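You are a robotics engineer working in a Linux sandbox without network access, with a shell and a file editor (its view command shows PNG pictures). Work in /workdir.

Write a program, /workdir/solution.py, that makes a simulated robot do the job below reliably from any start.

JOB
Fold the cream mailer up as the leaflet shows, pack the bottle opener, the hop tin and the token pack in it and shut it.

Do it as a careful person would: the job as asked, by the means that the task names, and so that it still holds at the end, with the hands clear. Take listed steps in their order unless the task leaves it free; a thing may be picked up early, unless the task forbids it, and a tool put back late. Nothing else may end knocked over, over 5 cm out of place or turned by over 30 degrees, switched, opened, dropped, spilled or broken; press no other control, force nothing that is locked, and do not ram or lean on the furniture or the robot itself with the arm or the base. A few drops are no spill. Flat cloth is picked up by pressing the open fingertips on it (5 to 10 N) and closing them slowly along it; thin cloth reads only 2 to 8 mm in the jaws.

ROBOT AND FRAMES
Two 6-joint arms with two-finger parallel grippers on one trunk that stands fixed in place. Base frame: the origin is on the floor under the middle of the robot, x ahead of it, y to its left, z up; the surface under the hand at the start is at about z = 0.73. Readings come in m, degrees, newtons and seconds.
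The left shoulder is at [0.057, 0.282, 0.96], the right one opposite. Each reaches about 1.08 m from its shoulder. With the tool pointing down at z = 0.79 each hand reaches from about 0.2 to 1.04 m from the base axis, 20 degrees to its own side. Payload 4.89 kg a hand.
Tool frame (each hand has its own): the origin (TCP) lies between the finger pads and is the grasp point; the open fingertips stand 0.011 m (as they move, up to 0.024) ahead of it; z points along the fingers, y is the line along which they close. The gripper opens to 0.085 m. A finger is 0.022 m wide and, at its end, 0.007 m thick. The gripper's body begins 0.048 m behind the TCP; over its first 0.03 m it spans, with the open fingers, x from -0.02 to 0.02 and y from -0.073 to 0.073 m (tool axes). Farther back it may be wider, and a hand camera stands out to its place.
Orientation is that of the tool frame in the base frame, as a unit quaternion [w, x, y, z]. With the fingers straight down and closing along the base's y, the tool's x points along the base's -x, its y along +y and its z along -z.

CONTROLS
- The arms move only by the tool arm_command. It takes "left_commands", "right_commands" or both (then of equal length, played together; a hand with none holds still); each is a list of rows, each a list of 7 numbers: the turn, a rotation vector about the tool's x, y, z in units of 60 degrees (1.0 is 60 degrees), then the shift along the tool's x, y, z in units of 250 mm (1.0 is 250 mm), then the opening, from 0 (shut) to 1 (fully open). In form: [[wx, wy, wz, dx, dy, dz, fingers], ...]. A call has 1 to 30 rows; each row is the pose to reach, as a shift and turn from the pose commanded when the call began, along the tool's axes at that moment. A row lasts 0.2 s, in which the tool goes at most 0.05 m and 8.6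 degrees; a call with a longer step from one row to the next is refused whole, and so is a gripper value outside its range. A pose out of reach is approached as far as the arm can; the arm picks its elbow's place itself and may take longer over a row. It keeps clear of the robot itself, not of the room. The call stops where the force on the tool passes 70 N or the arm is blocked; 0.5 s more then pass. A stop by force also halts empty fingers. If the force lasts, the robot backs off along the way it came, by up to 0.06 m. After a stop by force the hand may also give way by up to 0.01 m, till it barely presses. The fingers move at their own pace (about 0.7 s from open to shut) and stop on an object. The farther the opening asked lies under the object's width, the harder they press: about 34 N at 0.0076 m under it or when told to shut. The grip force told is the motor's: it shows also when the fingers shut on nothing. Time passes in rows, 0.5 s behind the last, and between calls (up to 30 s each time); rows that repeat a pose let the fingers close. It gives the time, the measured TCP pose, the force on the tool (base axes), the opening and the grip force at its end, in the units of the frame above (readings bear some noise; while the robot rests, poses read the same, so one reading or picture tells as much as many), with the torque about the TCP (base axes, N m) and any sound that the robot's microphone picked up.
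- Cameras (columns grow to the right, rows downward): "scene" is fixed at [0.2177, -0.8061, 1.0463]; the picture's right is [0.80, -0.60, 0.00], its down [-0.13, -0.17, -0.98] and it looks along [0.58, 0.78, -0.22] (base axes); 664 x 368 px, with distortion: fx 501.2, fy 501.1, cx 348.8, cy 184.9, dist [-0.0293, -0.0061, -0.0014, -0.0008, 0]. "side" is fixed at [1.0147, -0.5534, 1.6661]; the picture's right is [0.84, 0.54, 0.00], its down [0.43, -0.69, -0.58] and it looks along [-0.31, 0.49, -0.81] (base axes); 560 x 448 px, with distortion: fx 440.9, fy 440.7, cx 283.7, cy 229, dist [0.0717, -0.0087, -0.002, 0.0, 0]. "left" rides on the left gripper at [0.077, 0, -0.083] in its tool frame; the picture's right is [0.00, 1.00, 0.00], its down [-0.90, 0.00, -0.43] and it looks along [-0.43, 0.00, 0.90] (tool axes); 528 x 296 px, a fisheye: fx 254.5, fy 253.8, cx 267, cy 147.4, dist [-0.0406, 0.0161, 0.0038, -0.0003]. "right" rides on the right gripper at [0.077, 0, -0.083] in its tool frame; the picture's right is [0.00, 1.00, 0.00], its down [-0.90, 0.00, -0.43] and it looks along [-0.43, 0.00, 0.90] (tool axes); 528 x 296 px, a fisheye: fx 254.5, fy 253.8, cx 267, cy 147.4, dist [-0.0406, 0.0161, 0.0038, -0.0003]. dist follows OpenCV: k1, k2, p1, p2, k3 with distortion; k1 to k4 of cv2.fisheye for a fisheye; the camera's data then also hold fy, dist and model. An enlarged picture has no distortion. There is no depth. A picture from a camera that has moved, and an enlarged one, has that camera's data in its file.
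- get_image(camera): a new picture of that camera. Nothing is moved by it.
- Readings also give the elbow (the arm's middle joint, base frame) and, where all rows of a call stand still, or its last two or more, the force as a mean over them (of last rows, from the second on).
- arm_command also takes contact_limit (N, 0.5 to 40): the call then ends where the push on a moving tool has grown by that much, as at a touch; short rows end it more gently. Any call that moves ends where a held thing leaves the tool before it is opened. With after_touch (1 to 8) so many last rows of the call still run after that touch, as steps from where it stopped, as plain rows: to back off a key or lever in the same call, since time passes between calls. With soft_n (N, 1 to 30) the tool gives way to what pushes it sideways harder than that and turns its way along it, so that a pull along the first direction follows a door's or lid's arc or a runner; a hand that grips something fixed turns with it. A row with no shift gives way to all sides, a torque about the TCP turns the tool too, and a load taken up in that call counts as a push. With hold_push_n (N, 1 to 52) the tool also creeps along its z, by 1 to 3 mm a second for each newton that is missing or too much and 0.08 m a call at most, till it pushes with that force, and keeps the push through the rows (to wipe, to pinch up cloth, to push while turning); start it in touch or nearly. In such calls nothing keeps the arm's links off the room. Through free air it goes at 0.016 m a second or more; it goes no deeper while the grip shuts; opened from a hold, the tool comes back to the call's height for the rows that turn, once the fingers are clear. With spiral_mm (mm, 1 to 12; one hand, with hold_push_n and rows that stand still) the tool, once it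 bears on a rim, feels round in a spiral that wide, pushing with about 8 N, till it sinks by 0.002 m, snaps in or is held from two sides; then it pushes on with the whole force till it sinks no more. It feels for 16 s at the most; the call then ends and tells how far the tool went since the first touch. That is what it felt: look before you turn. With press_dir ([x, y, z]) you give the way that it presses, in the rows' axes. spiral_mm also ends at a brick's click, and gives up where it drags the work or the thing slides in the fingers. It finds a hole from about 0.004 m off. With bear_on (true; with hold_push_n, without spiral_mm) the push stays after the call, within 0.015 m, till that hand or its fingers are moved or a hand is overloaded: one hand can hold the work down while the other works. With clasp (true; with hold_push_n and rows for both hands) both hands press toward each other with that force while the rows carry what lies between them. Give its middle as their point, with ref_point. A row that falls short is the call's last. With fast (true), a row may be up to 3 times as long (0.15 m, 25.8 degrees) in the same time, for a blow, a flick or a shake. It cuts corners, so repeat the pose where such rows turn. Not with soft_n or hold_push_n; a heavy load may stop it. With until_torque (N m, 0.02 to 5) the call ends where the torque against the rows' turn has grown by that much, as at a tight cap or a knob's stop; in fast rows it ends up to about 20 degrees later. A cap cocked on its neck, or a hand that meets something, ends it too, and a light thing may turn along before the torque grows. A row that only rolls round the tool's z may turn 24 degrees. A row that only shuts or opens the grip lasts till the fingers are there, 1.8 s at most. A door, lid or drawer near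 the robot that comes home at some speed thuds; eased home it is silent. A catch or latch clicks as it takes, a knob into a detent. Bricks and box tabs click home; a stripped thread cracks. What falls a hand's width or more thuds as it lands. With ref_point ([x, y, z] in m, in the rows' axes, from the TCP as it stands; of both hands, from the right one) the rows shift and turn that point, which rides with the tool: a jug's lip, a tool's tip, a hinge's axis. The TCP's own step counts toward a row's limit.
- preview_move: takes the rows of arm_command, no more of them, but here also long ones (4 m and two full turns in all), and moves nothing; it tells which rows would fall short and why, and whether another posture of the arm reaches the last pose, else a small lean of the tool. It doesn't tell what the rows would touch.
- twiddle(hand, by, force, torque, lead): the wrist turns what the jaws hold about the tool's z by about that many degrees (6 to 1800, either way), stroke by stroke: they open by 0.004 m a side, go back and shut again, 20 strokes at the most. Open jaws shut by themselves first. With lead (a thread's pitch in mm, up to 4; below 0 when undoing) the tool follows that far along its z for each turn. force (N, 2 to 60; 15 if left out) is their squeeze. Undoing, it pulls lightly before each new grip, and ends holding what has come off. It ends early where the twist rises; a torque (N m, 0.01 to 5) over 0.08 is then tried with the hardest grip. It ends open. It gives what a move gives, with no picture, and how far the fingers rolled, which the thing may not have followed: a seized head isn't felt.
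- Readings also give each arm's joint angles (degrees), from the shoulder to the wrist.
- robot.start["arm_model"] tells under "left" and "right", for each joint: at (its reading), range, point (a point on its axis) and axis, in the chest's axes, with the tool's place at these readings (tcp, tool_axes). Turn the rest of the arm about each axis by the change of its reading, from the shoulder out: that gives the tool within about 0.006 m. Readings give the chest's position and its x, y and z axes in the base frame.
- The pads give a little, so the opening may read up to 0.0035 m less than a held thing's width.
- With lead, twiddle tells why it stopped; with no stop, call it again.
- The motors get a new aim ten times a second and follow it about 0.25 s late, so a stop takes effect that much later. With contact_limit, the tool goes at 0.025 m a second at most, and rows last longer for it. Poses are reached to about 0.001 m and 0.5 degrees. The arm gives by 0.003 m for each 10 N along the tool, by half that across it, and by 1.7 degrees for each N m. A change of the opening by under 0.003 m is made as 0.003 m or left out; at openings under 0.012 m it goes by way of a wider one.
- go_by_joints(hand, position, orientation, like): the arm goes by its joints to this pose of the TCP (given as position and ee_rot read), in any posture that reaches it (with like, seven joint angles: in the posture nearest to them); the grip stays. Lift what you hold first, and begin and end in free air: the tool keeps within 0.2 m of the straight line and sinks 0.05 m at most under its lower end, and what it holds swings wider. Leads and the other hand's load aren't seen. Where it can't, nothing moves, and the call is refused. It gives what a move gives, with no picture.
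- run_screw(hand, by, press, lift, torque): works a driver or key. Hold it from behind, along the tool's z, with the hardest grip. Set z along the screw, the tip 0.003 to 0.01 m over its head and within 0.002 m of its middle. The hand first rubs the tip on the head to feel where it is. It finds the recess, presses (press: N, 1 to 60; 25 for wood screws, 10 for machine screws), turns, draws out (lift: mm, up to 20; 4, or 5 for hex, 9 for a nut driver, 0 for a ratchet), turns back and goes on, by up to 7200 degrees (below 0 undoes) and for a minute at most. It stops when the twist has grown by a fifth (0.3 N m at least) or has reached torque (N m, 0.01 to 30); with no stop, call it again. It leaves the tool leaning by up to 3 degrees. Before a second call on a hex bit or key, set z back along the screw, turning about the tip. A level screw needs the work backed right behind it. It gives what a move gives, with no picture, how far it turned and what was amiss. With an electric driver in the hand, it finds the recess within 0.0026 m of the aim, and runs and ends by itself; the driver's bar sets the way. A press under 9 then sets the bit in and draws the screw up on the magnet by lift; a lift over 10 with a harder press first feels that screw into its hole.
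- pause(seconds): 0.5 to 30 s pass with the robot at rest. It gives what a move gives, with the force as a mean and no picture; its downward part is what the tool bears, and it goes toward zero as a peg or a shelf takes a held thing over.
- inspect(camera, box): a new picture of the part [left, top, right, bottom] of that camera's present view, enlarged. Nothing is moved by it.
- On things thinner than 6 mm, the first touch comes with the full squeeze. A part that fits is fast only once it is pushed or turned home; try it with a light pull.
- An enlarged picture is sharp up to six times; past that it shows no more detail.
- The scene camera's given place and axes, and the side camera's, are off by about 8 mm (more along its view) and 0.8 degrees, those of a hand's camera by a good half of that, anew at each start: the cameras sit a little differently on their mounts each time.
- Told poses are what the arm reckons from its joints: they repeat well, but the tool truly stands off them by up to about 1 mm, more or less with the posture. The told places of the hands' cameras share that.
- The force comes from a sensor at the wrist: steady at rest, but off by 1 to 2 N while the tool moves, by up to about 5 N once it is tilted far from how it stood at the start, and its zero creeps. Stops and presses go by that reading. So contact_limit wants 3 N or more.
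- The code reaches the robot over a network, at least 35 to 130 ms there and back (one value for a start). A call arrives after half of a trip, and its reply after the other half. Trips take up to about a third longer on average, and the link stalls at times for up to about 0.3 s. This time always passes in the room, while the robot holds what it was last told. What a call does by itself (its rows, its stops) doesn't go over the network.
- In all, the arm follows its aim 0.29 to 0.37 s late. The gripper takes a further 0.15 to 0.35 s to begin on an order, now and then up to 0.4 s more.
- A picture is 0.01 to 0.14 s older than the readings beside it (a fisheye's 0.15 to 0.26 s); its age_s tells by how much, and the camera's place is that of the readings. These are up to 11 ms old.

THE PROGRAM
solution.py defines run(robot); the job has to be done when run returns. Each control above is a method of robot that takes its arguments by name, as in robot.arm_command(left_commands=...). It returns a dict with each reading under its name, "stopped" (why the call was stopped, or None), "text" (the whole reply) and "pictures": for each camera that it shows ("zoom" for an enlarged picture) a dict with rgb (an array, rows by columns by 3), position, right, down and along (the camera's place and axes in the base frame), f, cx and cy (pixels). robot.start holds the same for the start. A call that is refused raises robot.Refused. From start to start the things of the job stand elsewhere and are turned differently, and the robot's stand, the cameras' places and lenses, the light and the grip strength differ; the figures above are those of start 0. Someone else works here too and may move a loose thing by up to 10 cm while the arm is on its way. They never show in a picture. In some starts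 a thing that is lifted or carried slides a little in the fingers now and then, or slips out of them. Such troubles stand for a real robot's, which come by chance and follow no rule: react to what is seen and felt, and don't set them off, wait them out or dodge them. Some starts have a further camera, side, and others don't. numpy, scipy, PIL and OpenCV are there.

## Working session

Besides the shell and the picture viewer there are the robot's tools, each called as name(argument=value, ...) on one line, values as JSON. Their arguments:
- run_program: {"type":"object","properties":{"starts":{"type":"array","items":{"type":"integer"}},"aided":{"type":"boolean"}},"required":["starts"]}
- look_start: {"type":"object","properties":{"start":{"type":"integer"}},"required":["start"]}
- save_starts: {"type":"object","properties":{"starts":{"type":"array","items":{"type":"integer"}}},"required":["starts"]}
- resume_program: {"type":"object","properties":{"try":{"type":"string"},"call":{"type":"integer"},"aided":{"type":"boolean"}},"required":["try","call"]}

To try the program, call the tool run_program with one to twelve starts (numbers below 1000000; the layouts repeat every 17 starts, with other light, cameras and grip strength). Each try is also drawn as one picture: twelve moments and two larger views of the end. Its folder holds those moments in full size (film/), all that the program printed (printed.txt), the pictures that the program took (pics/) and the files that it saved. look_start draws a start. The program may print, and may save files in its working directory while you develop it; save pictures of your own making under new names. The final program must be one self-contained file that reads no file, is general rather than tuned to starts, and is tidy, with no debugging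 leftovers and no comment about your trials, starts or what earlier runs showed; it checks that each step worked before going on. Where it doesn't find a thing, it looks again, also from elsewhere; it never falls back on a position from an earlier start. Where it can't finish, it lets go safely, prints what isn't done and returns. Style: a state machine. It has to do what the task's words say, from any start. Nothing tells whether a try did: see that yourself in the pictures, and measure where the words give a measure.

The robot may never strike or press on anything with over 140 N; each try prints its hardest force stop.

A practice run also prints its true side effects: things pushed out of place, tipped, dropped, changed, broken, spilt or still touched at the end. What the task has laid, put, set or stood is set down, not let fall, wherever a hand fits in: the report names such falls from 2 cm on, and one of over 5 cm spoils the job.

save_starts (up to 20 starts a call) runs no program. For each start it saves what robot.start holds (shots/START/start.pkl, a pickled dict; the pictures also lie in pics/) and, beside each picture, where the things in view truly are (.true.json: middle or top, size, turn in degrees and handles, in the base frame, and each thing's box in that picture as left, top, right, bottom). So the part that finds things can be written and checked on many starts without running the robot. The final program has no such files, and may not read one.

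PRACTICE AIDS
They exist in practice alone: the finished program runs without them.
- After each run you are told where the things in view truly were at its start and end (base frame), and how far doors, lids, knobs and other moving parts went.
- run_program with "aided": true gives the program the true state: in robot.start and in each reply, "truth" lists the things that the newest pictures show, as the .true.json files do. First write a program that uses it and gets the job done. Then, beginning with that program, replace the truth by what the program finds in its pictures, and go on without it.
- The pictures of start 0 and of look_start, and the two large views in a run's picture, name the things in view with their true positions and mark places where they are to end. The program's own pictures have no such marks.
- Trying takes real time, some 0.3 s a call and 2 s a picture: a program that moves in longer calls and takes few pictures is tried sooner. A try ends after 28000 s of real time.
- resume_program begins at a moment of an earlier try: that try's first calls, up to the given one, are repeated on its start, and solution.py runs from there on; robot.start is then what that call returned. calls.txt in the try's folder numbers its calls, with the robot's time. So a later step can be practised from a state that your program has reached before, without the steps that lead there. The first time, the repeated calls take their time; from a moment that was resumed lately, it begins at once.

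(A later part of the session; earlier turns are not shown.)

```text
truly, at the start (base frame, m): cream mailer middle [0.607, -0.006, 0.731], turned -107.0 degrees; bottle opener middle [0.546, 0.314, 0.739], turned -37.0 degrees; cream mailer inside top [0.611, -0.007, 0.733], turned -107.0 degrees; hop tin middle [0.664, 0.386, 0.739], turned 82.0 degrees; token pack middle [0.641, -0.401, 0.739], turned -175.0 degrees; cream mailer right inner wall middle [0.548, -0.202, 0.731], turned to 0.0 degrees (shut 90.0, open 0.0); cream mailer right back ear middle [0.658, -0.155, 0.731], turned to 0.0 degrees (shut 90.0, open 0.0); cream mailer right wall top middle [0.558, -0.169, 0.731], turned to 0.0 degrees (shut 90.0, open 0.0); cream mailer right outer wall middle [0.568, -0.136, 0.731], turned to 0.0 degrees (shut 90.0, open 0.0); cream mailer right lid wing middle [0.751, -0.17, 0.731], turned to 0.0 degrees (shut 90.0, open 0.0); cream mailer left inner wall middle [0.666, 0.189, 0.731], turned to 0.0 degrees (shut 90.0, open 0.0); cream mailer right front ear middle [0.482, -0.102, 0.731], turned to -0.0 degrees (shut 90.0, open 0.0); cream mailer left wall top middle [0.656, 0.156, 0.731], turned to 0.0 degrees (shut 90.0, open 0.0); cream mailer back wall middle [0.696, -0.033, 0.731], turned to -0.0 degrees (shut 90.0, open 0.0); cream mailer left front ear middle [0.556, 0.142, 0.731], turned to -0.0 degrees (shut 90.0, open 0.0); cream mailer left outer wall middle [0.646, 0.123, 0.731], turned to 0.0 degrees (shut 90.0, open 0.0)
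truly, at the end (base frame, m): cream mailer middle [0.567, 0.038, 0.731], turned -89.0 degrees; bottle opener middle [0.605, 0.039, 0.742], turned -89.0 degrees; cream mailer inside top [0.571, 0.038, 0.733], turned -89.0 degrees; hop tin middle [0.543, 0.095, 0.742], turned -83.0 degrees; token pack middle [0.548, 0.01, 0.742], turned -89.0 degrees; cream mailer left wall top middle [0.565, 0.138, 0.794], turned to 91.1 degrees (shut 90.0, open 0.0); cream mailer right wall top middle [0.568, -0.062, 0.795], turned to 88.8 degrees (shut 90.0, open 0.0); cream mailer left front ear middle [0.531, 0.138, 0.762], turned to 89.5 degrees (shut 90.0, open 0.0); cream mailer right front ear middle [0.534, -0.063, 0.762], turned to 89.5 degrees (shut 90.0, open 0.0); cream mailer left lid wing middle [0.566, 0.129, 0.769], turned to 92.3 degrees (shut 90.0, open 0.0); cream mailer right lid wing middle [0.568, -0.053, 0.769], turned to 91.8 degrees (shut 90.0, open 0.0); cream mailer left outer wall middle [0.565, 0.141, 0.763], turned to 89.6 degrees (shut 90.0, open 0.0); cream mailer right outer wall middle [0.568, -0.066, 0.763], turned to 89.6 degrees (shut 90.0, open 0.0); cream mailer left inner wall middle [0.566, 0.134, 0.763], turned to 88.2 degrees (shut 90.0, open 0.0); cream mailer right inner wall middle [0.568, -0.058, 0.764], turned to 90.6 degrees (shut 90.0, open 0.0); cream mailer left back ear middle [0.599, 0.138, 0.761], turned to 89.6 degrees (shut 90.0, open 0.0)
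truly, parts that move: cream mailer right inner wall turns from 90 (shut) to 0 (open) degrees: 0 at the start, 0 to 108.5 on the way, 90.6 at the end; cream mailer right back ear turns from 90 (shut) to 0 (open) degrees: 0 at the start, -49.7 to 142.5 on the way, 89.5 at the end; cream mailer right wall top turns from 90 (shut) to 0 (open) degrees: 0 at the start, 0 to 99.6 on the way, 88.8 at the end; cream mailer right outer wall turns from 90 (shut) to 0 (open) degrees: 0 at the start, 0 to 90.4 on the way, 89.6 at the end; cream mailer right lid wing turns from 90 (shut) to 0 (open) degrees: 0 at the start, 0 to 161.5 on the way, 91.8 at the end; cream mailer left inner wall turns from 90 (shut) to 0 (open) degrees: 0 at the start, 0 to 99 on the way, 88.2 at the end; cream mailer right front ear turns from 90 (shut) to 0 (open) degrees: -0 at the start, -10.9 to 144.7 on the way, 89.5 at the end; cream mailer left wall top turns from 90 (shut) to 0 (open) degrees: 0 at the start, -0.2 to 99.6 on the way, 91.1 at the end
pack ['hop tin']: forced drop at 80
repack ['hop tin']: a finger came down on something
The mailer is folded, packed and shut.

start 465: the program ran to its end; ended at 577 s after 289 calls; force stops 0; side effects: gift tin was dropped, not set down; hop tin was let fall 8 cm into its place; picture: runs/059_start465/film.png
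truly, at the start (base frame, m): cream mailer middle [0.656, -0.008, 0.731], turned -102.0 degrees; bottle opener middle [0.634, 0.326, 0.739], turned -9.0 degrees; cream mailer inside top [0.66, -0.009, 0.733], turned -102.0 degrees; hop tin middle [0.783, 0.359, 0.739], turned -113.0 degrees; token pack middle [0.737, -0.275, 0.739], turned -65.0 degrees; cream mailer left inner wall middle [0.7, 0.191, 0.731], turned to 0.0 degrees (shut 90.0, open 0.0); cream mailer left wall top middle [0.692, 0.158, 0.731], turned to 0.0 degrees (shut 90.0, open 0.0); cream mailer left outer wall middle [0.685, 0.124, 0.731], turned to 0.0 degrees (shut 90.0, open 0.0); cream mailer right front ear middle [0.539, -0.112, 0.731], turned to -0.0 degrees (shut 90.0, open 0.0); cream mailer right inner wall middle [0.612, -0.207, 0.731], turned to 0.0 degrees (shut 90.0, open 0.0); leaflet middle [0.95, 0.337, 0.863], turned -92.0 degrees; cream mailer right wall top middle [0.619, -0.174, 0.731], turned to 0.0 degrees (shut 90.0, open 0.0); cream mailer left front ear middle [0.594, 0.136, 0.731], turned to -0.0 degrees (shut 90.0, open 0.0); cream mailer right outer wall middle [0.626, -0.14, 0.731], turned to 0.0 degrees (shut 90.0, open 0.0); cream mailer left back ear middle [0.773, 0.097, 0.731], turned to 0.0 degrees (shut 90.0, open 0.0); cream mailer right back ear middle [0.718, -0.152, 0.731], turned to 0.0 degrees (shut 90.0, open 0.0)
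truly, at the end (base frame, m): cream mailer middle [0.575, -0.003, 0.731], turned -89.0 degrees; bottle opener middle [0.614, -0.002, 0.742], turned -90.0 degrees; cream mailer inside top [0.579, -0.003, 0.733], turned -89.0 degrees; hop tin middle [0.553, 0.057, 0.742], turned -118.0 degrees; token pack middle [0.557, -0.032, 0.742], turned -89.0 degrees; cream mailer left wall top middle [0.573, 0.097, 0.795], turned to 88.1 degrees (shut 90.0, open 0.0); cream mailer right wall top middle [0.577, -0.103, 0.795], turned to 86.6 degrees (shut 90.0, open 0.0); cream mailer left front ear middle [0.539, 0.096, 0.762], turned to 89.5 degrees (shut 90.0, open 0.0); cream mailer right front ear middle [0.542, -0.104, 0.762], turned to 89.5 degrees (shut 90.0, open 0.0); cream mailer left lid wing middle [0.574, 0.088, 0.769], turned to 92.4 degrees (shut 90.0, open 0.0); cream mailer left outer wall middle [0.573, 0.1, 0.763], turned to 89.6 degrees (shut 90.0, open 0.0); cream mailer right lid wing middle [0.577, -0.094, 0.769], turned to 92.9 degrees (shut 90.0, open 0.0); cream mailer left inner wall middle [0.573, 0.093, 0.764], turned to 91.3 degrees (shut 90.0, open 0.0); cream mailer right outer wall middle [0.577, -0.107, 0.763], turned to 89.6 degrees (shut 90.0, open 0.0); cream mailer right inner wall middle [0.577, -0.1, 0.764], turned to 92.7 degrees (shut 90.0, open 0.0); cream mailer left back ear middle [0.607, 0.097, 0.761], turned to 89.6 degrees (shut 90.0, open 0.0)
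truly, parts that move: cream mailer left inner wall turns from 90 (shut) to 0 (open) degrees: 0 at the start, 0 to 109.6 on the way, 91.3 at the end; cream mailer left wall top turns from 90 (shut) to 0 (open) degrees: 0 at the start, -0.4 to 99.3 on the way, 88.1 at the end; cream mailer left outer wall turns from 90 (shut) to 0 (open) degrees: 0 at the start, -0.1 to 90.4 on the way, 89.6 at the end; cream mailer right front ear turns from 90 (shut) to 0 (open) degrees: -0 at the start, -14.5 to 143.8 on the way, 89.5 at the end; cream mailer right inner wall turns from 90 (shut) to 0 (open) degrees: 0 at the start, 0 to 110 on the way, 92.7 at the end; cream mailer right wall top turns from 90 (shut) to 0 (open) degrees: 0 at the start, 0 to 99.5 on the way, 86.6 at the end; cream mailer left front ear turns from 90 (shut) to 0 (open) degrees: -0 at the start, -14.5 to 144.3 on the way, 89.5 at the end; cream mailer right outer wall turns from 90 (shut) to 0 (open) degrees: 0 at the start, 0 to 90.4 on the way, 89.6 at the end
pack ['hop tin']: forced drop at 40
repack ['hop tin']: a finger came down on something
The mailer is folded, packed and shut.

start 466: the program ran to its end; ended at 590 s after 303 calls; force stops 0; side effects: gift tokens was dropped, not set down; token pack was let fall 8 cm into its place; picture: runs/059_start466/film.png
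truly, at the start (base frame, m): cream mailer middle [0.687, 0.038, 0.731], turned -134.0 degrees; bottle opener middle [0.69, 0.38, 0.739], turned 91.0 degrees; cream mailer inside top [0.69, 0.035, 0.733], turned -134.0 degrees; hop tin middle [0.808, 0.316, 0.739], turned -44.0 degrees; token pack middle [0.67, -0.349, 0.739], turned -160.0 degrees; cream mailer right inner wall middle [0.544, -0.108, 0.731], turned to 0.0 degrees (shut 90.0, open 0.0); cream mailer right back ear middle [0.664, -0.118, 0.731], turned to 0.0 degrees (shut 90.0, open 0.0); cream mailer right wall top middle [0.568, -0.084, 0.731], turned to 0.0 degrees (shut 90.0, open 0.0); cream mailer right lid wing middle [0.739, -0.175, 0.731], turned to 0.0 degrees (shut 90.0, open 0.0); cream mailer right outer wall middle [0.593, -0.059, 0.731], turned to 0.0 degrees (shut 90.0, open 0.0); cream mailer front wall middle [0.621, 0.103, 0.731], turned to 0.0 degrees (shut 90.0, open 0.0); cream mailer left front ear middle [0.711, 0.193, 0.731], turned to -0.0 degrees (shut 90.0, open 0.0); cream mailer right front ear middle [0.533, 0.011, 0.731], turned to -0.0 degrees (shut 90.0, open 0.0); cream mailer back wall middle [0.754, -0.028, 0.731], turned to -0.0 degrees (shut 90.0, open 0.0); cream mailer lid middle [0.819, -0.092, 0.731], turned to -0.0 degrees (shut 90.0, open 0.0); cream mailer left outer wall middle [0.782, 0.134, 0.731], turned to 0.0 degrees (shut 90.0, open 0.0)
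truly, at the end (base frame, m): cream mailer middle [0.608, -0.004, 0.731], turned -89.0 degrees; bottle opener middle [0.645, -0.002, 0.742], turned -90.0 degrees; cream mailer inside top [0.612, -0.004, 0.733], turned -89.0 degrees; hop tin middle [0.59, 0.058, 0.742], turned -45.0 degrees; token pack middle [0.585, -0.021, 0.742], turned 90.0 degrees; cream mailer left wall top middle [0.607, 0.096, 0.795], turned to 83.3 degrees (shut 90.0, open 0.0); cream mailer right wall top middle [0.609, -0.104, 0.795], turned to 85.2 degrees (shut 90.0, open 0.0); cream mailer left front ear middle [0.573, 0.096, 0.762], turned to 89.5 degrees (shut 90.0, open 0.0); cream mailer right front ear middle [0.575, -0.105, 0.762], turned to 89.5 degrees (shut 90.0, open 0.0); cream mailer left lid wing middle [0.607, 0.087, 0.769], turned to 91.3 degrees (shut 90.0, open 0.0); cream mailer right lid wing middle [0.609, -0.095, 0.769], turned to 92.3 degrees (shut 90.0, open 0.0); cream mailer left outer wall middle [0.607, 0.099, 0.763], turned to 89.6 degrees (shut 90.0, open 0.0); cream mailer right outer wall middle [0.609, -0.108, 0.763], turned to 89.6 degrees (shut 90.0, open 0.0); cream mailer left inner wall middle [0.607, 0.092, 0.764], turned to 96.0 degrees (shut 90.0, open 0.0); cream mailer right inner wall middle [0.609, -0.101, 0.764], turned to 94.1 degrees (shut 90.0, open 0.0); cream mailer left back ear middle [0.641, 0.096, 0.761], turned to 89.6 degrees (shut 90.0, open 0.0)
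truly, parts that move: cream mailer right inner wall turns from 90 (shut) to 0 (open) degrees: 0 at the start, -0.1 to 105.3 on the way, 94.1 at the end; cream mailer right back ear turns from 90 (shut) to 0 (open) degrees: 0 at the start, -42.3 to 142.4 on the way, 89.5 at the end; cream mailer right wall top turns from 90 (shut) to 0 (open) degrees: 0 at the start, 0 to 99.4 on the way, 85.2 at the end; cream mailer right lid wing turns from 90 (shut) to 0 (open) degrees: 0 at the start, 0 to 161.6 on the way, 92.3 at the end; cream mailer right outer wall turns from 90 (shut) to 0 (open) degrees: 0 at the start, 0 to 90.4 on the way, 89.6 at the end; cream mailer front wall turns from 90 (shut) to 0 (open) degrees: 0 at the start, 0 to 140.3 on the way, 89.2 at the end; cream mailer left front ear turns from 90 (shut) to 0 (open) degrees: -0 at the start, -11.4 to 144.2 on the way, 89.5 at the end; cream mailer right front ear turns from 90 (shut) to 0 (open) degrees: -0 at the start, -11.4 to 143.4 on the way, 89.5 at the end
pack ['token pack']: forced drop at -85
repack ['token pack']: a finger came down on something
The mailer is folded, packed and shut.

start 477: the program ran to its end; ended at 645 s after 312 calls; force stops 0; side effects: gift tokens was dropped, not set down; token pack was let fall 8 cm into its place; picture: runs/059_start477/film.png
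truly, at the start (base frame, m): cream mailer middle [0.666, 0.11, 0.731], turned -88.0 degrees; bottle opener middle [0.716, 0.437, 0.739], turned 91.0 degrees; cream mailer inside top [0.67, 0.11, 0.733], turned -88.0 degrees; hop tin middle [0.805, 0.394, 0.739], turned -58.0 degrees; token pack middle [0.705, -0.196, 0.739], turned -145.0 degrees; cream mailer left inner wall middle [0.66, 0.314, 0.731], turned to 0.0 degrees (shut 90.0, open 0.0); cream mailer left front ear middle [0.57, 0.234, 0.731], turned to -0.0 degrees (shut 90.0, open 0.0); cream mailer left wall top middle [0.661, 0.279, 0.731], turned to 0.0 degrees (shut 90.0, open 0.0); cream mailer left outer wall middle [0.662, 0.245, 0.731], turned to 0.0 degrees (shut 90.0, open 0.0); cream mailer right front ear middle [0.578, -0.02, 0.731], turned to -0.0 degrees (shut 90.0, open 0.0); cream mailer right wall top middle [0.671, -0.06, 0.731], turned to 0.0 degrees (shut 90.0, open 0.0); cream mailer right outer wall middle [0.67, -0.025, 0.731], turned to 0.0 degrees (shut 90.0, open 0.0); cream mailer right inner wall middle [0.672, -0.095, 0.731], turned to 0.0 degrees (shut 90.0, open 0.0); cream mailer front wall middle [0.573, 0.107, 0.731], turned to 0.0 degrees (shut 90.0, open 0.0); cream mailer left back ear middle [0.754, 0.24, 0.731], turned to 0.0 degrees (shut 90.0, open 0.0); cream mailer right back ear middle [0.761, -0.015, 0.731], turned to 0.0 degrees (shut 90.0, open 0.0)
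truly, at the end (base frame, m): cream mailer middle [0.601, 0.003, 0.731], turned -86.0 degrees; bottle opener middle [0.642, 0.005, 0.742], turned -86.0 degrees; hop tin middle [0.584, 0.061, 0.742], turned -57.0 degrees; token pack middle [0.593, -0.052, 0.742], turned -85.0 degrees; cream mailer left wall top middle [0.594, 0.103, 0.795], turned to 89.1 degrees (shut 90.0, open 0.0); cream mailer right wall top middle [0.608, -0.097, 0.794], turned to 90.4 degrees (shut 90.0, open 0.0); cream mailer left lid wing middle [0.591, 0.094, 0.782], turned to 91.5 degrees (shut 90.0, open 0.0); cream mailer right lid wing middle [0.604, -0.088, 0.782], turned to 92.1 degrees (shut 90.0, open 0.0); cream mailer left front ear middle [0.56, 0.1, 0.762], turned to 89.5 degrees (shut 90.0, open 0.0); cream mailer left outer wall middle [0.594, 0.106, 0.763], turned to 89.6 degrees (shut 90.0, open 0.0); cream mailer left inner wall middle [0.594, 0.099, 0.764], turned to 90.2 degrees (shut 90.0, open 0.0); cream mailer right outer wall middle [0.609, -0.1, 0.763], turned to 89.6 degrees (shut 90.0, open 0.0); cream mailer right inner wall middle [0.608, -0.093, 0.763], turned to 88.9 degrees (shut 90.0, open 0.0); cream mailer left back ear middle [0.627, 0.105, 0.761], turned to 89.5 degrees (shut 90.0, open 0.0); cream mailer lid middle [0.603, 0.003, 0.805], turned to 79.1 degrees (shut 90.0, open 0.0); cream mailer right back ear middle [0.642, -0.094, 0.761], turned to 89.5 degrees (shut 90.0, open 0.0)
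truly, parts that move: cream mailer left inner wall turns from 90 (shut) to 0 (open) degrees: 0 at the start, 0 to 104.6 on the way, 90.2 at the end; cream mailer left front ear turns from 90 (shut) to 0 (open) degrees: -0 at the start, -12.5 to 145.1 on the way, 89.5 at the end; cream mailer left wall top turns from 90 (shut) to 0 (open) degrees: 0 at the start, -0.1 to 99.3 on the way, 89.1 at the end; cream mailer left outer wall turns from 90 (shut) to 0 (open) degrees: 0 at the start, -0.2 to 90.4 on the way, 89.6 at the end; cream mailer right front ear turns from 90 (shut) to 0 (open) degrees: -0 at the start, -12.5 to 144.5 on the way, 89.5 at the end; cream mailer right wall top turns from 90 (shut) to 0 (open) degrees: 0 at the start, 0 to 99.6 on the way, 90.4 at the end; cream mailer right outer wall turns from 90 (shut) to 0 (open) degrees: 0 at the start, 0 to 90.4 on the way, 89.6 at the end; cream mailer right inner wall turns from 90 (shut) to 0 (open) degrees: 0 at the start, 0 to 106 on the way, 88.9 at the end
pack ['bottle opener']: stopped in row 1 (left hand): the held thing left the tool; the commanded pose is now the measured one
pack ['token pack']: forced drop at -60
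repack ['token pack']: a finger came down on something
The mailer is folded, packed and shut.

start 481: the program ran to its end; ended at 628 s after 325 calls; force stops 0; side effects: gift tokens was dropped, not set down; token pack was let fall 9 cm into its place; picture: runs/059_start481/film.png
truly, at the start (base frame, m): cream mailer middle [0.607, -0.006, 0.731], turned -107.0 degrees; bottle opener middle [0.546, 0.314, 0.739], turned -37.0 degrees; cream mailer inside top [0.611, -0.007, 0.733], turned -107.0 degrees; hop tin middle [0.664, 0.386, 0.739], turned 82.0 degrees; token pack middle [0.641, -0.401, 0.739], turned -175.0 degrees; cream mailer right inner wall middle [0.548, -0.202, 0.731], turned to 0.0 degrees (shut 90.0, open 0.0); cream mailer right wall top middle [0.558, -0.169, 0.731], turned to 0.0 degrees (shut 90.0, open 0.0); cream mailer right outer wall middle [0.568, -0.136, 0.731], turned to 0.0 degrees (shut 90.0, open 0.0); cream mailer right front ear middle [0.482, -0.102, 0.731], turned to -0.0 degrees (shut 90.0, open 0.0); cream mailer right back ear middle [0.658, -0.155, 0.731], turned to 0.0 degrees (shut 90.0, open 0.0); cream mailer left inner wall middle [0.666, 0.189, 0.731], turned to 0.0 degrees (shut 90.0, open 0.0); cream mailer front wall middle [0.518, 0.02, 0.731], turned to 0.0 degrees (shut 90.0, open 0.0); cream mailer left wall top middle [0.656, 0.156, 0.731], turned to 0.0 degrees (shut 90.0, open 0.0); cream mailer right lid wing middle [0.751, -0.17, 0.731], turned to 0.0 degrees (shut 90.0, open 0.0); cream mailer back wall middle [0.696, -0.033, 0.731], turned to -0.0 degrees (shut 90.0, open 0.0); leaflet middle [1.0, 0.297, 0.863], turned -94.0 degrees
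truly, at the end (base frame, m): cream mailer middle [0.565, -0.036, 0.731], turned -89.0 degrees; bottle opener middle [0.603, -0.036, 0.742], turned -89.0 degrees; cream mailer inside top [0.569, -0.036, 0.733], turned -89.0 degrees; hop tin middle [0.547, 0.024, 0.742], turned 83.0 degrees; token pack middle [0.547, -0.062, 0.742], turned -89.0 degrees; cream mailer right wall top middle [0.567, -0.136, 0.794], turned to 90.7 degrees (shut 90.0, open 0.0); cream mailer left wall top middle [0.563, 0.064, 0.795], turned to 84.5 degrees (shut 90.0, open 0.0); cream mailer right front ear middle [0.533, -0.137, 0.762], turned to 89.5 degrees (shut 90.0, open 0.0); cream mailer left front ear middle [0.528, 0.063, 0.762], turned to 89.5 degrees (shut 90.0, open 0.0); cream mailer right lid wing middle [0.567, -0.127, 0.769], turned to 91.8 degrees (shut 90.0, open 0.0); cream mailer left lid wing middle [0.563, 0.055, 0.769], turned to 91.4 degrees (shut 90.0, open 0.0); cream mailer right outer wall middle [0.567, -0.139, 0.763], turned to 89.6 degrees (shut 90.0, open 0.0); cream mailer left outer wall middle [0.563, 0.068, 0.763], turned to 89.6 degrees (shut 90.0, open 0.0); cream mailer left inner wall middle [0.563, 0.06, 0.764], turned to 94.9 degrees (shut 90.0, open 0.0); cream mailer right inner wall middle [0.567, -0.132, 0.763], turned to 88.6 degrees (shut 90.0, open 0.0); cream mailer left back ear middle [0.596, 0.065, 0.761], turned to 89.6 degrees (shut 90.0, open 0.0)
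truly, parts that move: cream mailer right inner wall turns from 90 (shut) to 0 (open) degrees: 0 at the start, 0 to 108.3 on the way, 88.6 at the end; cream mailer right wall top turns from 90 (shut) to 0 (open) degrees: 0 at the start, 0 to 99.6 on the way, 90.7 at the end; cream mailer right outer wall turns from 90 (shut) to 0 (open) degrees: 0 at the start, 0 to 90.4 on the way, 89.6 at the end; cream mailer right front ear turns from 90 (shut) to 0 (open) degrees: -0 at the start, -13.5 to 145.4 on the way, 89.5 at the end; cream mailer right back ear turns from 90 (shut) to 0 (open) degrees: 0 at the start, -50.3 to 142.6 on the way, 89.5 at the end; cream mailer left inner wall turns from 90 (shut) to 0 (open) degrees: 0 at the start, 0 to 109.8 on the way, 94.9 at the end; cream mailer front wall turns from 90 (shut) to 0 (open) degrees: 0 at the start, 0 to 141.4 on the way, 89.2 at the end; cream mailer left wall top turns from 90 (shut) to 0 (open) degrees: 0 at the start, -0.6 to 99 on the way, 84.5 at the end
clear_away ['bottle opener']: stopped in row 5 (left hand): the held thing left the tool; the commanded pose is now the measured one
pack ['token pack']: forced drop at -30
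The mailer is folded, packed and shut.
```

```bash
cd /workdir; ls runs/059_start477 | head -30; grep -n -i "state\|repack\|lid" runs/059_start477/printed.txt | tail -20; grep -n "repack" -A22 runs/059_start477/log.txt | cut -c1-220 | head -80
```

```text
calls.txt
film
film.png
log.txt
pics
printed.txt
s012.pkl
s026.pkl
s038.pkl
s049.pkl
s071.pkl
s087.pkl
s103.pkl
s129.pkl
s153.pkl
s164.pkl
s173.pkl
s189.pkl
s196.pkl
s211.pkl
s218.pkl
s231.pkl
s237.pkl
s250.pkl
s262.pkl
s274.pkl
s296.pkl
s304.pkl
s312.pkl
solution.py
3:repack ['token pack']: a finger came down on something
243:=== 231 repack ('token pack',)
244:232 t457 repack:1477 |  | 614,1,1,0 t0 | L0,0,0 R0,0,0 o0.0/84.8 
245-233 t459 seize:1424 |  | 614,1,1,0 t0 | L0,0,0 R0,0,2 o0.0/85.2 stopped in row 1 (right hand): the force on the tool changed by as much as was asked; the commanded pose now lies on the row's lin
246:##  repack ['token pack']: a finger came down on something
247-234 t460 retreat:1136 |  | 614,1,1,0 t0 | L0,0,0 R0,0,0 o0.0/84.8 
248-235 t463 look:1079 |  | 614,1,1,0 t0 | L0,0,0 R0,1,0 o0.0/0.0 
249-TRACK 0.64 (0.9s)  err -1.0 0.1 0.1 F=89+3 B=89+0 iL=90+5 tR=91-6 iR=88+7
250-   item bottle opener err [-0.7 -2.4 -0.8] 0.53 [0.64] [37.5 -0.6 12. ] yaw -90 tilt 0
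251-   item hop tin err [-1.3 -0.   0. ] 0.71 [0.57] [-15.4  57.5  12. ] yaw -61 tilt 0
252-   item token pack err [-1.1 -0.9  0.2] 0.80 [0.63] [-12.6 -54.5  12. ] yaw -90 tilt 0
253-=== 237 crease_flap ()
254-238 t468 pinch:1282 |  | 614,1,1,0 t0 | L0,0,0 R0,0,0 o0.0/42.0 
255-239 t470 pinch:1283 | F=91 | 614,2,2,0 t0 | L0,0,0 R1,0,1 o0.0/2.8 
256-240 t471 slide_box:1291 | F=89 | 614,2,2,0 t0 | L0,0,0 R0,0,0 o0.0/2.8 
257-241 t475 crease_flap:1515 |  | 614,2,2,0 t0 | L1,-1,-1 R0,1,1 o45.2/2.8 
258-242 t476 crease_flap:1516 | lid=-1 | 614,2,2,0 t0 | L1,0,-1 R0,0,0 o2.8/2.8 
259-243 t480 crease_flap:1519 | lid=0 flap=47 | 615,1,1,0 t0 | L0,-1,0 R0,0,1 o2.8/3.2 
260-244 t482 crease_flap:1521 | flap=38 | 614,2,2,0 t0 | L1,0,-1 R0,0,0 o20.0/2.8 
261-245 t485 crease_flap:1522 |  | 614,2,2,0 t0 | L0,0,0 R0,0,0 o0.0/2.8 
262-246 t487 release_box:1300 |  | 614,2,1,0 t0 | L1,0,0 R0,0,0 o0.0/30.0 
263-247 t488 release_box:1301 |  | 614,2,1,0 t0 | L0,0,0 R0,0,0 o0.0/30.0 
264-248 t491 look:1079 |  | 614,2,1,0 t0 | L0,0,0 R0,1,0 o0.0/0.0 
265-TRACK 0.60 (0.9s)  err -1.1 -0.8 0.3 F=89+3 B=89+0 iL=90+5 tR=91-6 iR=88+7
266-   item bottle opener err [-0.8 -1.6 -0.5] 0.45 [0.62] [37.6  0.1 12. ] yaw -90 tilt 0
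267-   item hop tin err [-1.3 -0.8  0. ] 0.73 [0.6] [-15.1  58.4  12. ] yaw -60 tilt 0
268-   item token pack err [-1.8 -1.   0. ] 0.82 [0.66] [-11.7 -54.6  12. ] yaw -90 tilt 0
```

```bash
cd /workdir; cat src/e_moves.py; cat src/c_rig.py
```

```text
# ---------------------------------------------------------------------------------------------
# Poses and paths, in the mailer's frame
# ---------------------------------------------------------------------------------------------

def looking(hand, height=235):
    return tip_at((-60, 165 * hand, height), aim(12, -8 * hand))


def aside(hand):
    return tip_at((-50, 280 * hand, 170), aim())


def pinching(hand, angle, opening, y):
    """The jaws on the front wall, which stands at the angle."""
    rot = turn(EY, angle - 90) @ aim(roll=90 * hand)
    return opened(tip_at(on_panel({'F': angle}, 'F', -91.6, y), rot, CARD), opening)


def front_wall_finger(angle):
    """Up to 70 degrees the finger's narrow side carries the wall's edge; from there on its tip pushes."""
    if angle <= 70:
        return tip_at(on_panel({'F': angle}, 'F', -124.5, -30, 0), aim(20, 10), 0, (-11, 0, -20))
    return pushing({'F': angle}, 'F', -108, -30, aim(np.interp(angle, (80, 120), (20, 22)),
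                                                     np.interp(angle, (80, 120), (10, 20))))


UNDER_LID = turn(EZ, 18) @ aim(0, 58, 90)


def lid_lifter(angle):
    """The finger that carries the tuck flap's edge and so raises the lid and the back wall."""
    return tip_at(on_panel({'B': angle - 5, 'lid': 7}, 'flap', 264, -88, 0), UNDER_LID, 0, (11, -7.5, -22))


def ear_finger(side, wall, standing, angle, gap=0):
    name = 'e' + wall + SIDE[side]
    if wall == 'F':
        x, y, rot = -97, 140, aim(18 - angle / 6, -50 * side)
    else:
        x, y = 97, np.interp(angle, (30, 70), (146, 140))
        rot = aim(np.interp(angle, (-35, 0, 40, 146), (-10, 3, 20, 12)), -55 * side)
    return pushing({wall: standing, name: angle}, name, x, y * side, rot, gap)


def side_folds(side, outer, top=0, inner=0):
    return {letter + SIDE[side]: angle for letter, angle in zip('oti', (outer, top, inner))}


def side_lifter(side, angle):
    """The finger that carries the inner wall's edge and so raises the whole side."""
    edge = on_panel(side_folds(side, angle), 'i' + SIDE[side], -10, 234 * side, 0)
    return tip_at(edge, aim(0, -45 * side), 0, (0, -14.5 * side, -24))


def side_pusher(side, outer, top=0):
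    return pushing(side_folds(side, outer, top), 'i' + SIDE[side], -10, 213 * side, aim(0, -45 * side))


def side_roller(side, rolled, lean, opening=None, y=224):
    """The inner finger on the inner wall, rolled in that far; the outer finger backs the outer wall."""
    top = min(95, rolled * 0.8)
    point = on_panel(side_folds(side, 90, top, rolled - top), 'i' + SIDE[side], -10, y * side, 0)
    if opening is None:
        opening = (105.5 - abs(point[1])) / np.cos(np.radians(lean)) + max(0, -37 * np.tan(np.radians(lean)))
    return tip_at(point, aim(0, -lean * side), opening, (0, -side * opening / 2, 0))


def flap_grip(standing, angle, opening):
    """The left hand's jaws on the tuck flap of the upright lid."""
    rot = turn(EY, 90 - standing - angle) @ aim(0, -55, -90)
    return opened(tip_at(on_panel({'B': standing, 'flap': angle}, 'flap', 272, 60), rot, CARD), opening)


def wing_grip(side, angle, out, standing, lid=0, opening=None, gap=0):
    """One finger on the wing, that far out from its crease; the other one behind the lid."""
    name = 'w' + SIDE[side]
    folds = {'B': standing, 'lid': lid, name: angle}
    rot = turn(EY, 90 - standing - lid) @ aim(0, -70 * side, -90 * side)
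    normal, back = outer_normal(folds, name), outer_normal(folds, 'lid')
    finger = on_panel(folds, name, 182, (92 + out) * side, 0)
    finger = finger + normal * (11 * abs(rot[:, 0] @ normal) + 3.75 * abs(rot[:, 1] @ normal) + gap)
    if opening is None:
        opening = (on_panel(folds, 'lid', 182, 0, 0) - finger) @ back - 3.75
    return tip_at(finger + back * (opening / 2 + 3.75), rot, opening)


def astride_lid(lid, flap, lean, out, opening=None):
    """The open jaws astride the crease between lid and flap, the front finger that far out on the flap."""
    folds = {'B': 90, 'lid': lid, 'flap': flap}
    rot = aim(lean, 0, -90)
    flap_normal, lid_normal = outer_normal(folds, 'flap'), outer_normal(folds, 'lid')
    closing = rot[:, 1] * np.sign(rot[0, 1])
    finger = on_panel(folds, 'flap', 244 + out, 50, 0) + flap_normal * max(0, 7.5 * closing @ flap_normal)
    if opening is None:
        opening = (on_panel(folds, 'lid', 200, 50, 0) - finger) @ lid_normal / (closing @ lid_normal)
    return tip_at(finger + closing * opening / 2, rot, opening)


def on_lid(lid, lean):
    """The rear one of the open fingers on top of the lid."""
    rot = aim(lean, 0, -90)
    return tip_at(on_panel({'B': 90, 'lid': lid}, 'lid', 204, 50, 0), rot, 70, (0, 35 * np.sign(rot[0, 1]), 0))


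class Packing:
    """How an item is gripped (place along it, width, rolls) and where and how turned it goes down in the box."""

    def __init__(self, along, width, rolls, spot, heading, lean=(0, 0)):
        self.along, self.width, self.rolls = along, width, rolls
        self.spot, self.heading, self.lean = np.array(spot, float), heading, lean

    def grip(self, roll):
        return tip_at((self.along, 0, 4), aim(roll=roll), self.width)


PACKING = {
    'bottle opener': Packing(-10, 24, (0, 180), (0, 10), -90, (4, 0)),
    'hop tin': Packing(0, 54, (0,), (-17, 34), 0, (0, 4)),
    'token pack': Packing(0, 75, (90, -90), (-20, -27), 90, (0, -6)),
}


# ---------------------------------------------------------------------------------------------
# The robot
# ---------------------------------------------------------------------------------------------

def rotation_vector(start, end):
    """The turn from one orientation to another, in degrees about the first one's axes."""
    return np.degrees(Rotation.from_matrix(start.T @ end).as_rotvec())


class Rig:
    """The two arms, driven along poses in the base frame, and their cameras."""

    def __init__(self, robot):
        self.robot, self.reading = robot, robot.start
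        self.cameras = {hand: Camera() for hand in HAND}
        self.aims = {hand: (self.position(hand), self.rotation(hand), min(85, self.gap(hand))) for hand in HAND}
        self.adrift = set(HAND)
        self.clicks = 0
        self.load = None

    def position(self, hand):
        return np.array(self.reading[HAND[hand] + '_position']) * 1000

    def rotation(self, hand):
        return Rotation.from_quat(np.roll(self.reading[HAND[hand] + '_ee_rot'], -1)).as_matrix()

    def force(self, hand):
        return np.array(self.reading[HAND[hand] + '_contact_force'], float)

    def gap(self, hand):
        return self.reading[HAND[hand] + '_opening'] * 1000

    def tip_height(self, hand):
        """How high the lowest corner of the fingertips stands over the table."""
        pose = self.position(hand), self.rotation(hand), self.gap(hand)
        return pose[0][2] + pose[1][2, 2] * tip_reach(pose[2]) - tip_dip(pose) - TABLE

    def call(self, control, **arguments):
        try:
            reply = getattr(self.robot, control)(**arguments)
        except self.robot.Refused as refusal:
            raise Setback(f'{control} was refused: {refusal}')
        if 'left_position' in reply:
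            self.reading = reply
        self.clicks += str(reply.get('heard')).count('click')
        return reply

    def views(self, hands=HAND):
        return [View(self.call('get_image', camera=HAND[hand])['pictures'][HAND[hand]], self.cameras[hand])
                for hand in hands]

    def wait(self, seconds):
        self.call('pause', seconds=seconds)

    def rows(self, paths, step, swing):
        """Cuts the hands' paths into rows of one length that are short enough."""
        rows = {hand: [self.aims[hand]] for hand in paths}
        for k in range(max(map(len, paths.values()))):
            legs = {hand: (rows[hand][-1], path[min(k, len(path) - 1)]) for hand, path in paths.items()}
            shifts = [np.linalg.norm(b[0] - a[0]) / step for a, b in legs.values()]
            turns = [np.linalg.norm(rotation_vector(a[1], b[1])) / swing for a, b in legs.values()]
            count = int(np.ceil(max(1, *shifts, *turns)))
            for hand, (a, b) in legs.items():
                rows[hand] += [(a[0] + (b[0] - a[0]) * part, a[1] @ turn(rotation_vector(a[1], b[1]), part), b[2])
                               for part in np.arange(1, count + 1) / count]
        return {hand: path[1:] for hand, path in rows.items()}

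    def move(self, paths, step=48, swing=8.3, **options):
        """Leads each hand through its poses. Tells whether a touch, where one is watched for, ended the move."""
        restarts = 0
        while all(paths.values()):
            rows = self.rows(paths, step, swing)
            commands = {}
            for hand, path in rows.items():
                place, rot, _ = self.aims[hand]
                commands[HAND[hand] + '_commands'] = [
                    np.r_[rotation_vector(rot, pose[1]) / 60, (pose[0] - place) @ rot / 250, pose[2] / 85].tolist()
                    for pose in path[:30]]
            reply = self.call('arm_command', **commands, **options)
            stop, short = reply['stopped'], 'out of reach' in reply['text']
            row = re.search(r'row (\d+)', stop or '')
            done = int(row.group(1)) if row else 30
            astray = bool(stop or short or 'hold_push_n' in options)
            for hand, path in rows.items():
                self.aims[hand] = path[:done][-1]
                if astray or hand in self.adrift:
                    self.aims[hand] = self.position(hand), self.rotation(hand), self.aims[hand][2]
            self.adrift = (self.adrift | set(HAND if stop else rows)) if astray else self.adrift - set(rows)
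            if short:
                raise Setback('a pose was out of reach')
            if stop and 'left the tool' in stop and self.load is None and restarts < 5:
                restarts, done = restarts + 1, done - 1
            elif stop and 'contact_limit' in options and 'left the tool' not in stop:
                return True
            elif stop:
                raise Setback(stop)
            paths = {hand: path[done:] for hand, path in rows.items()}
        return False

    def bear_down(self, hand, newtons):
        """Presses straight down where the hand is, and keeps the push."""
        pose = self.aims[hand]
        self.move({hand: [pose] * 2}, hold_push_n=newtons, bear_on=True, press_dir=(-pose[1][2]).tolist())
```

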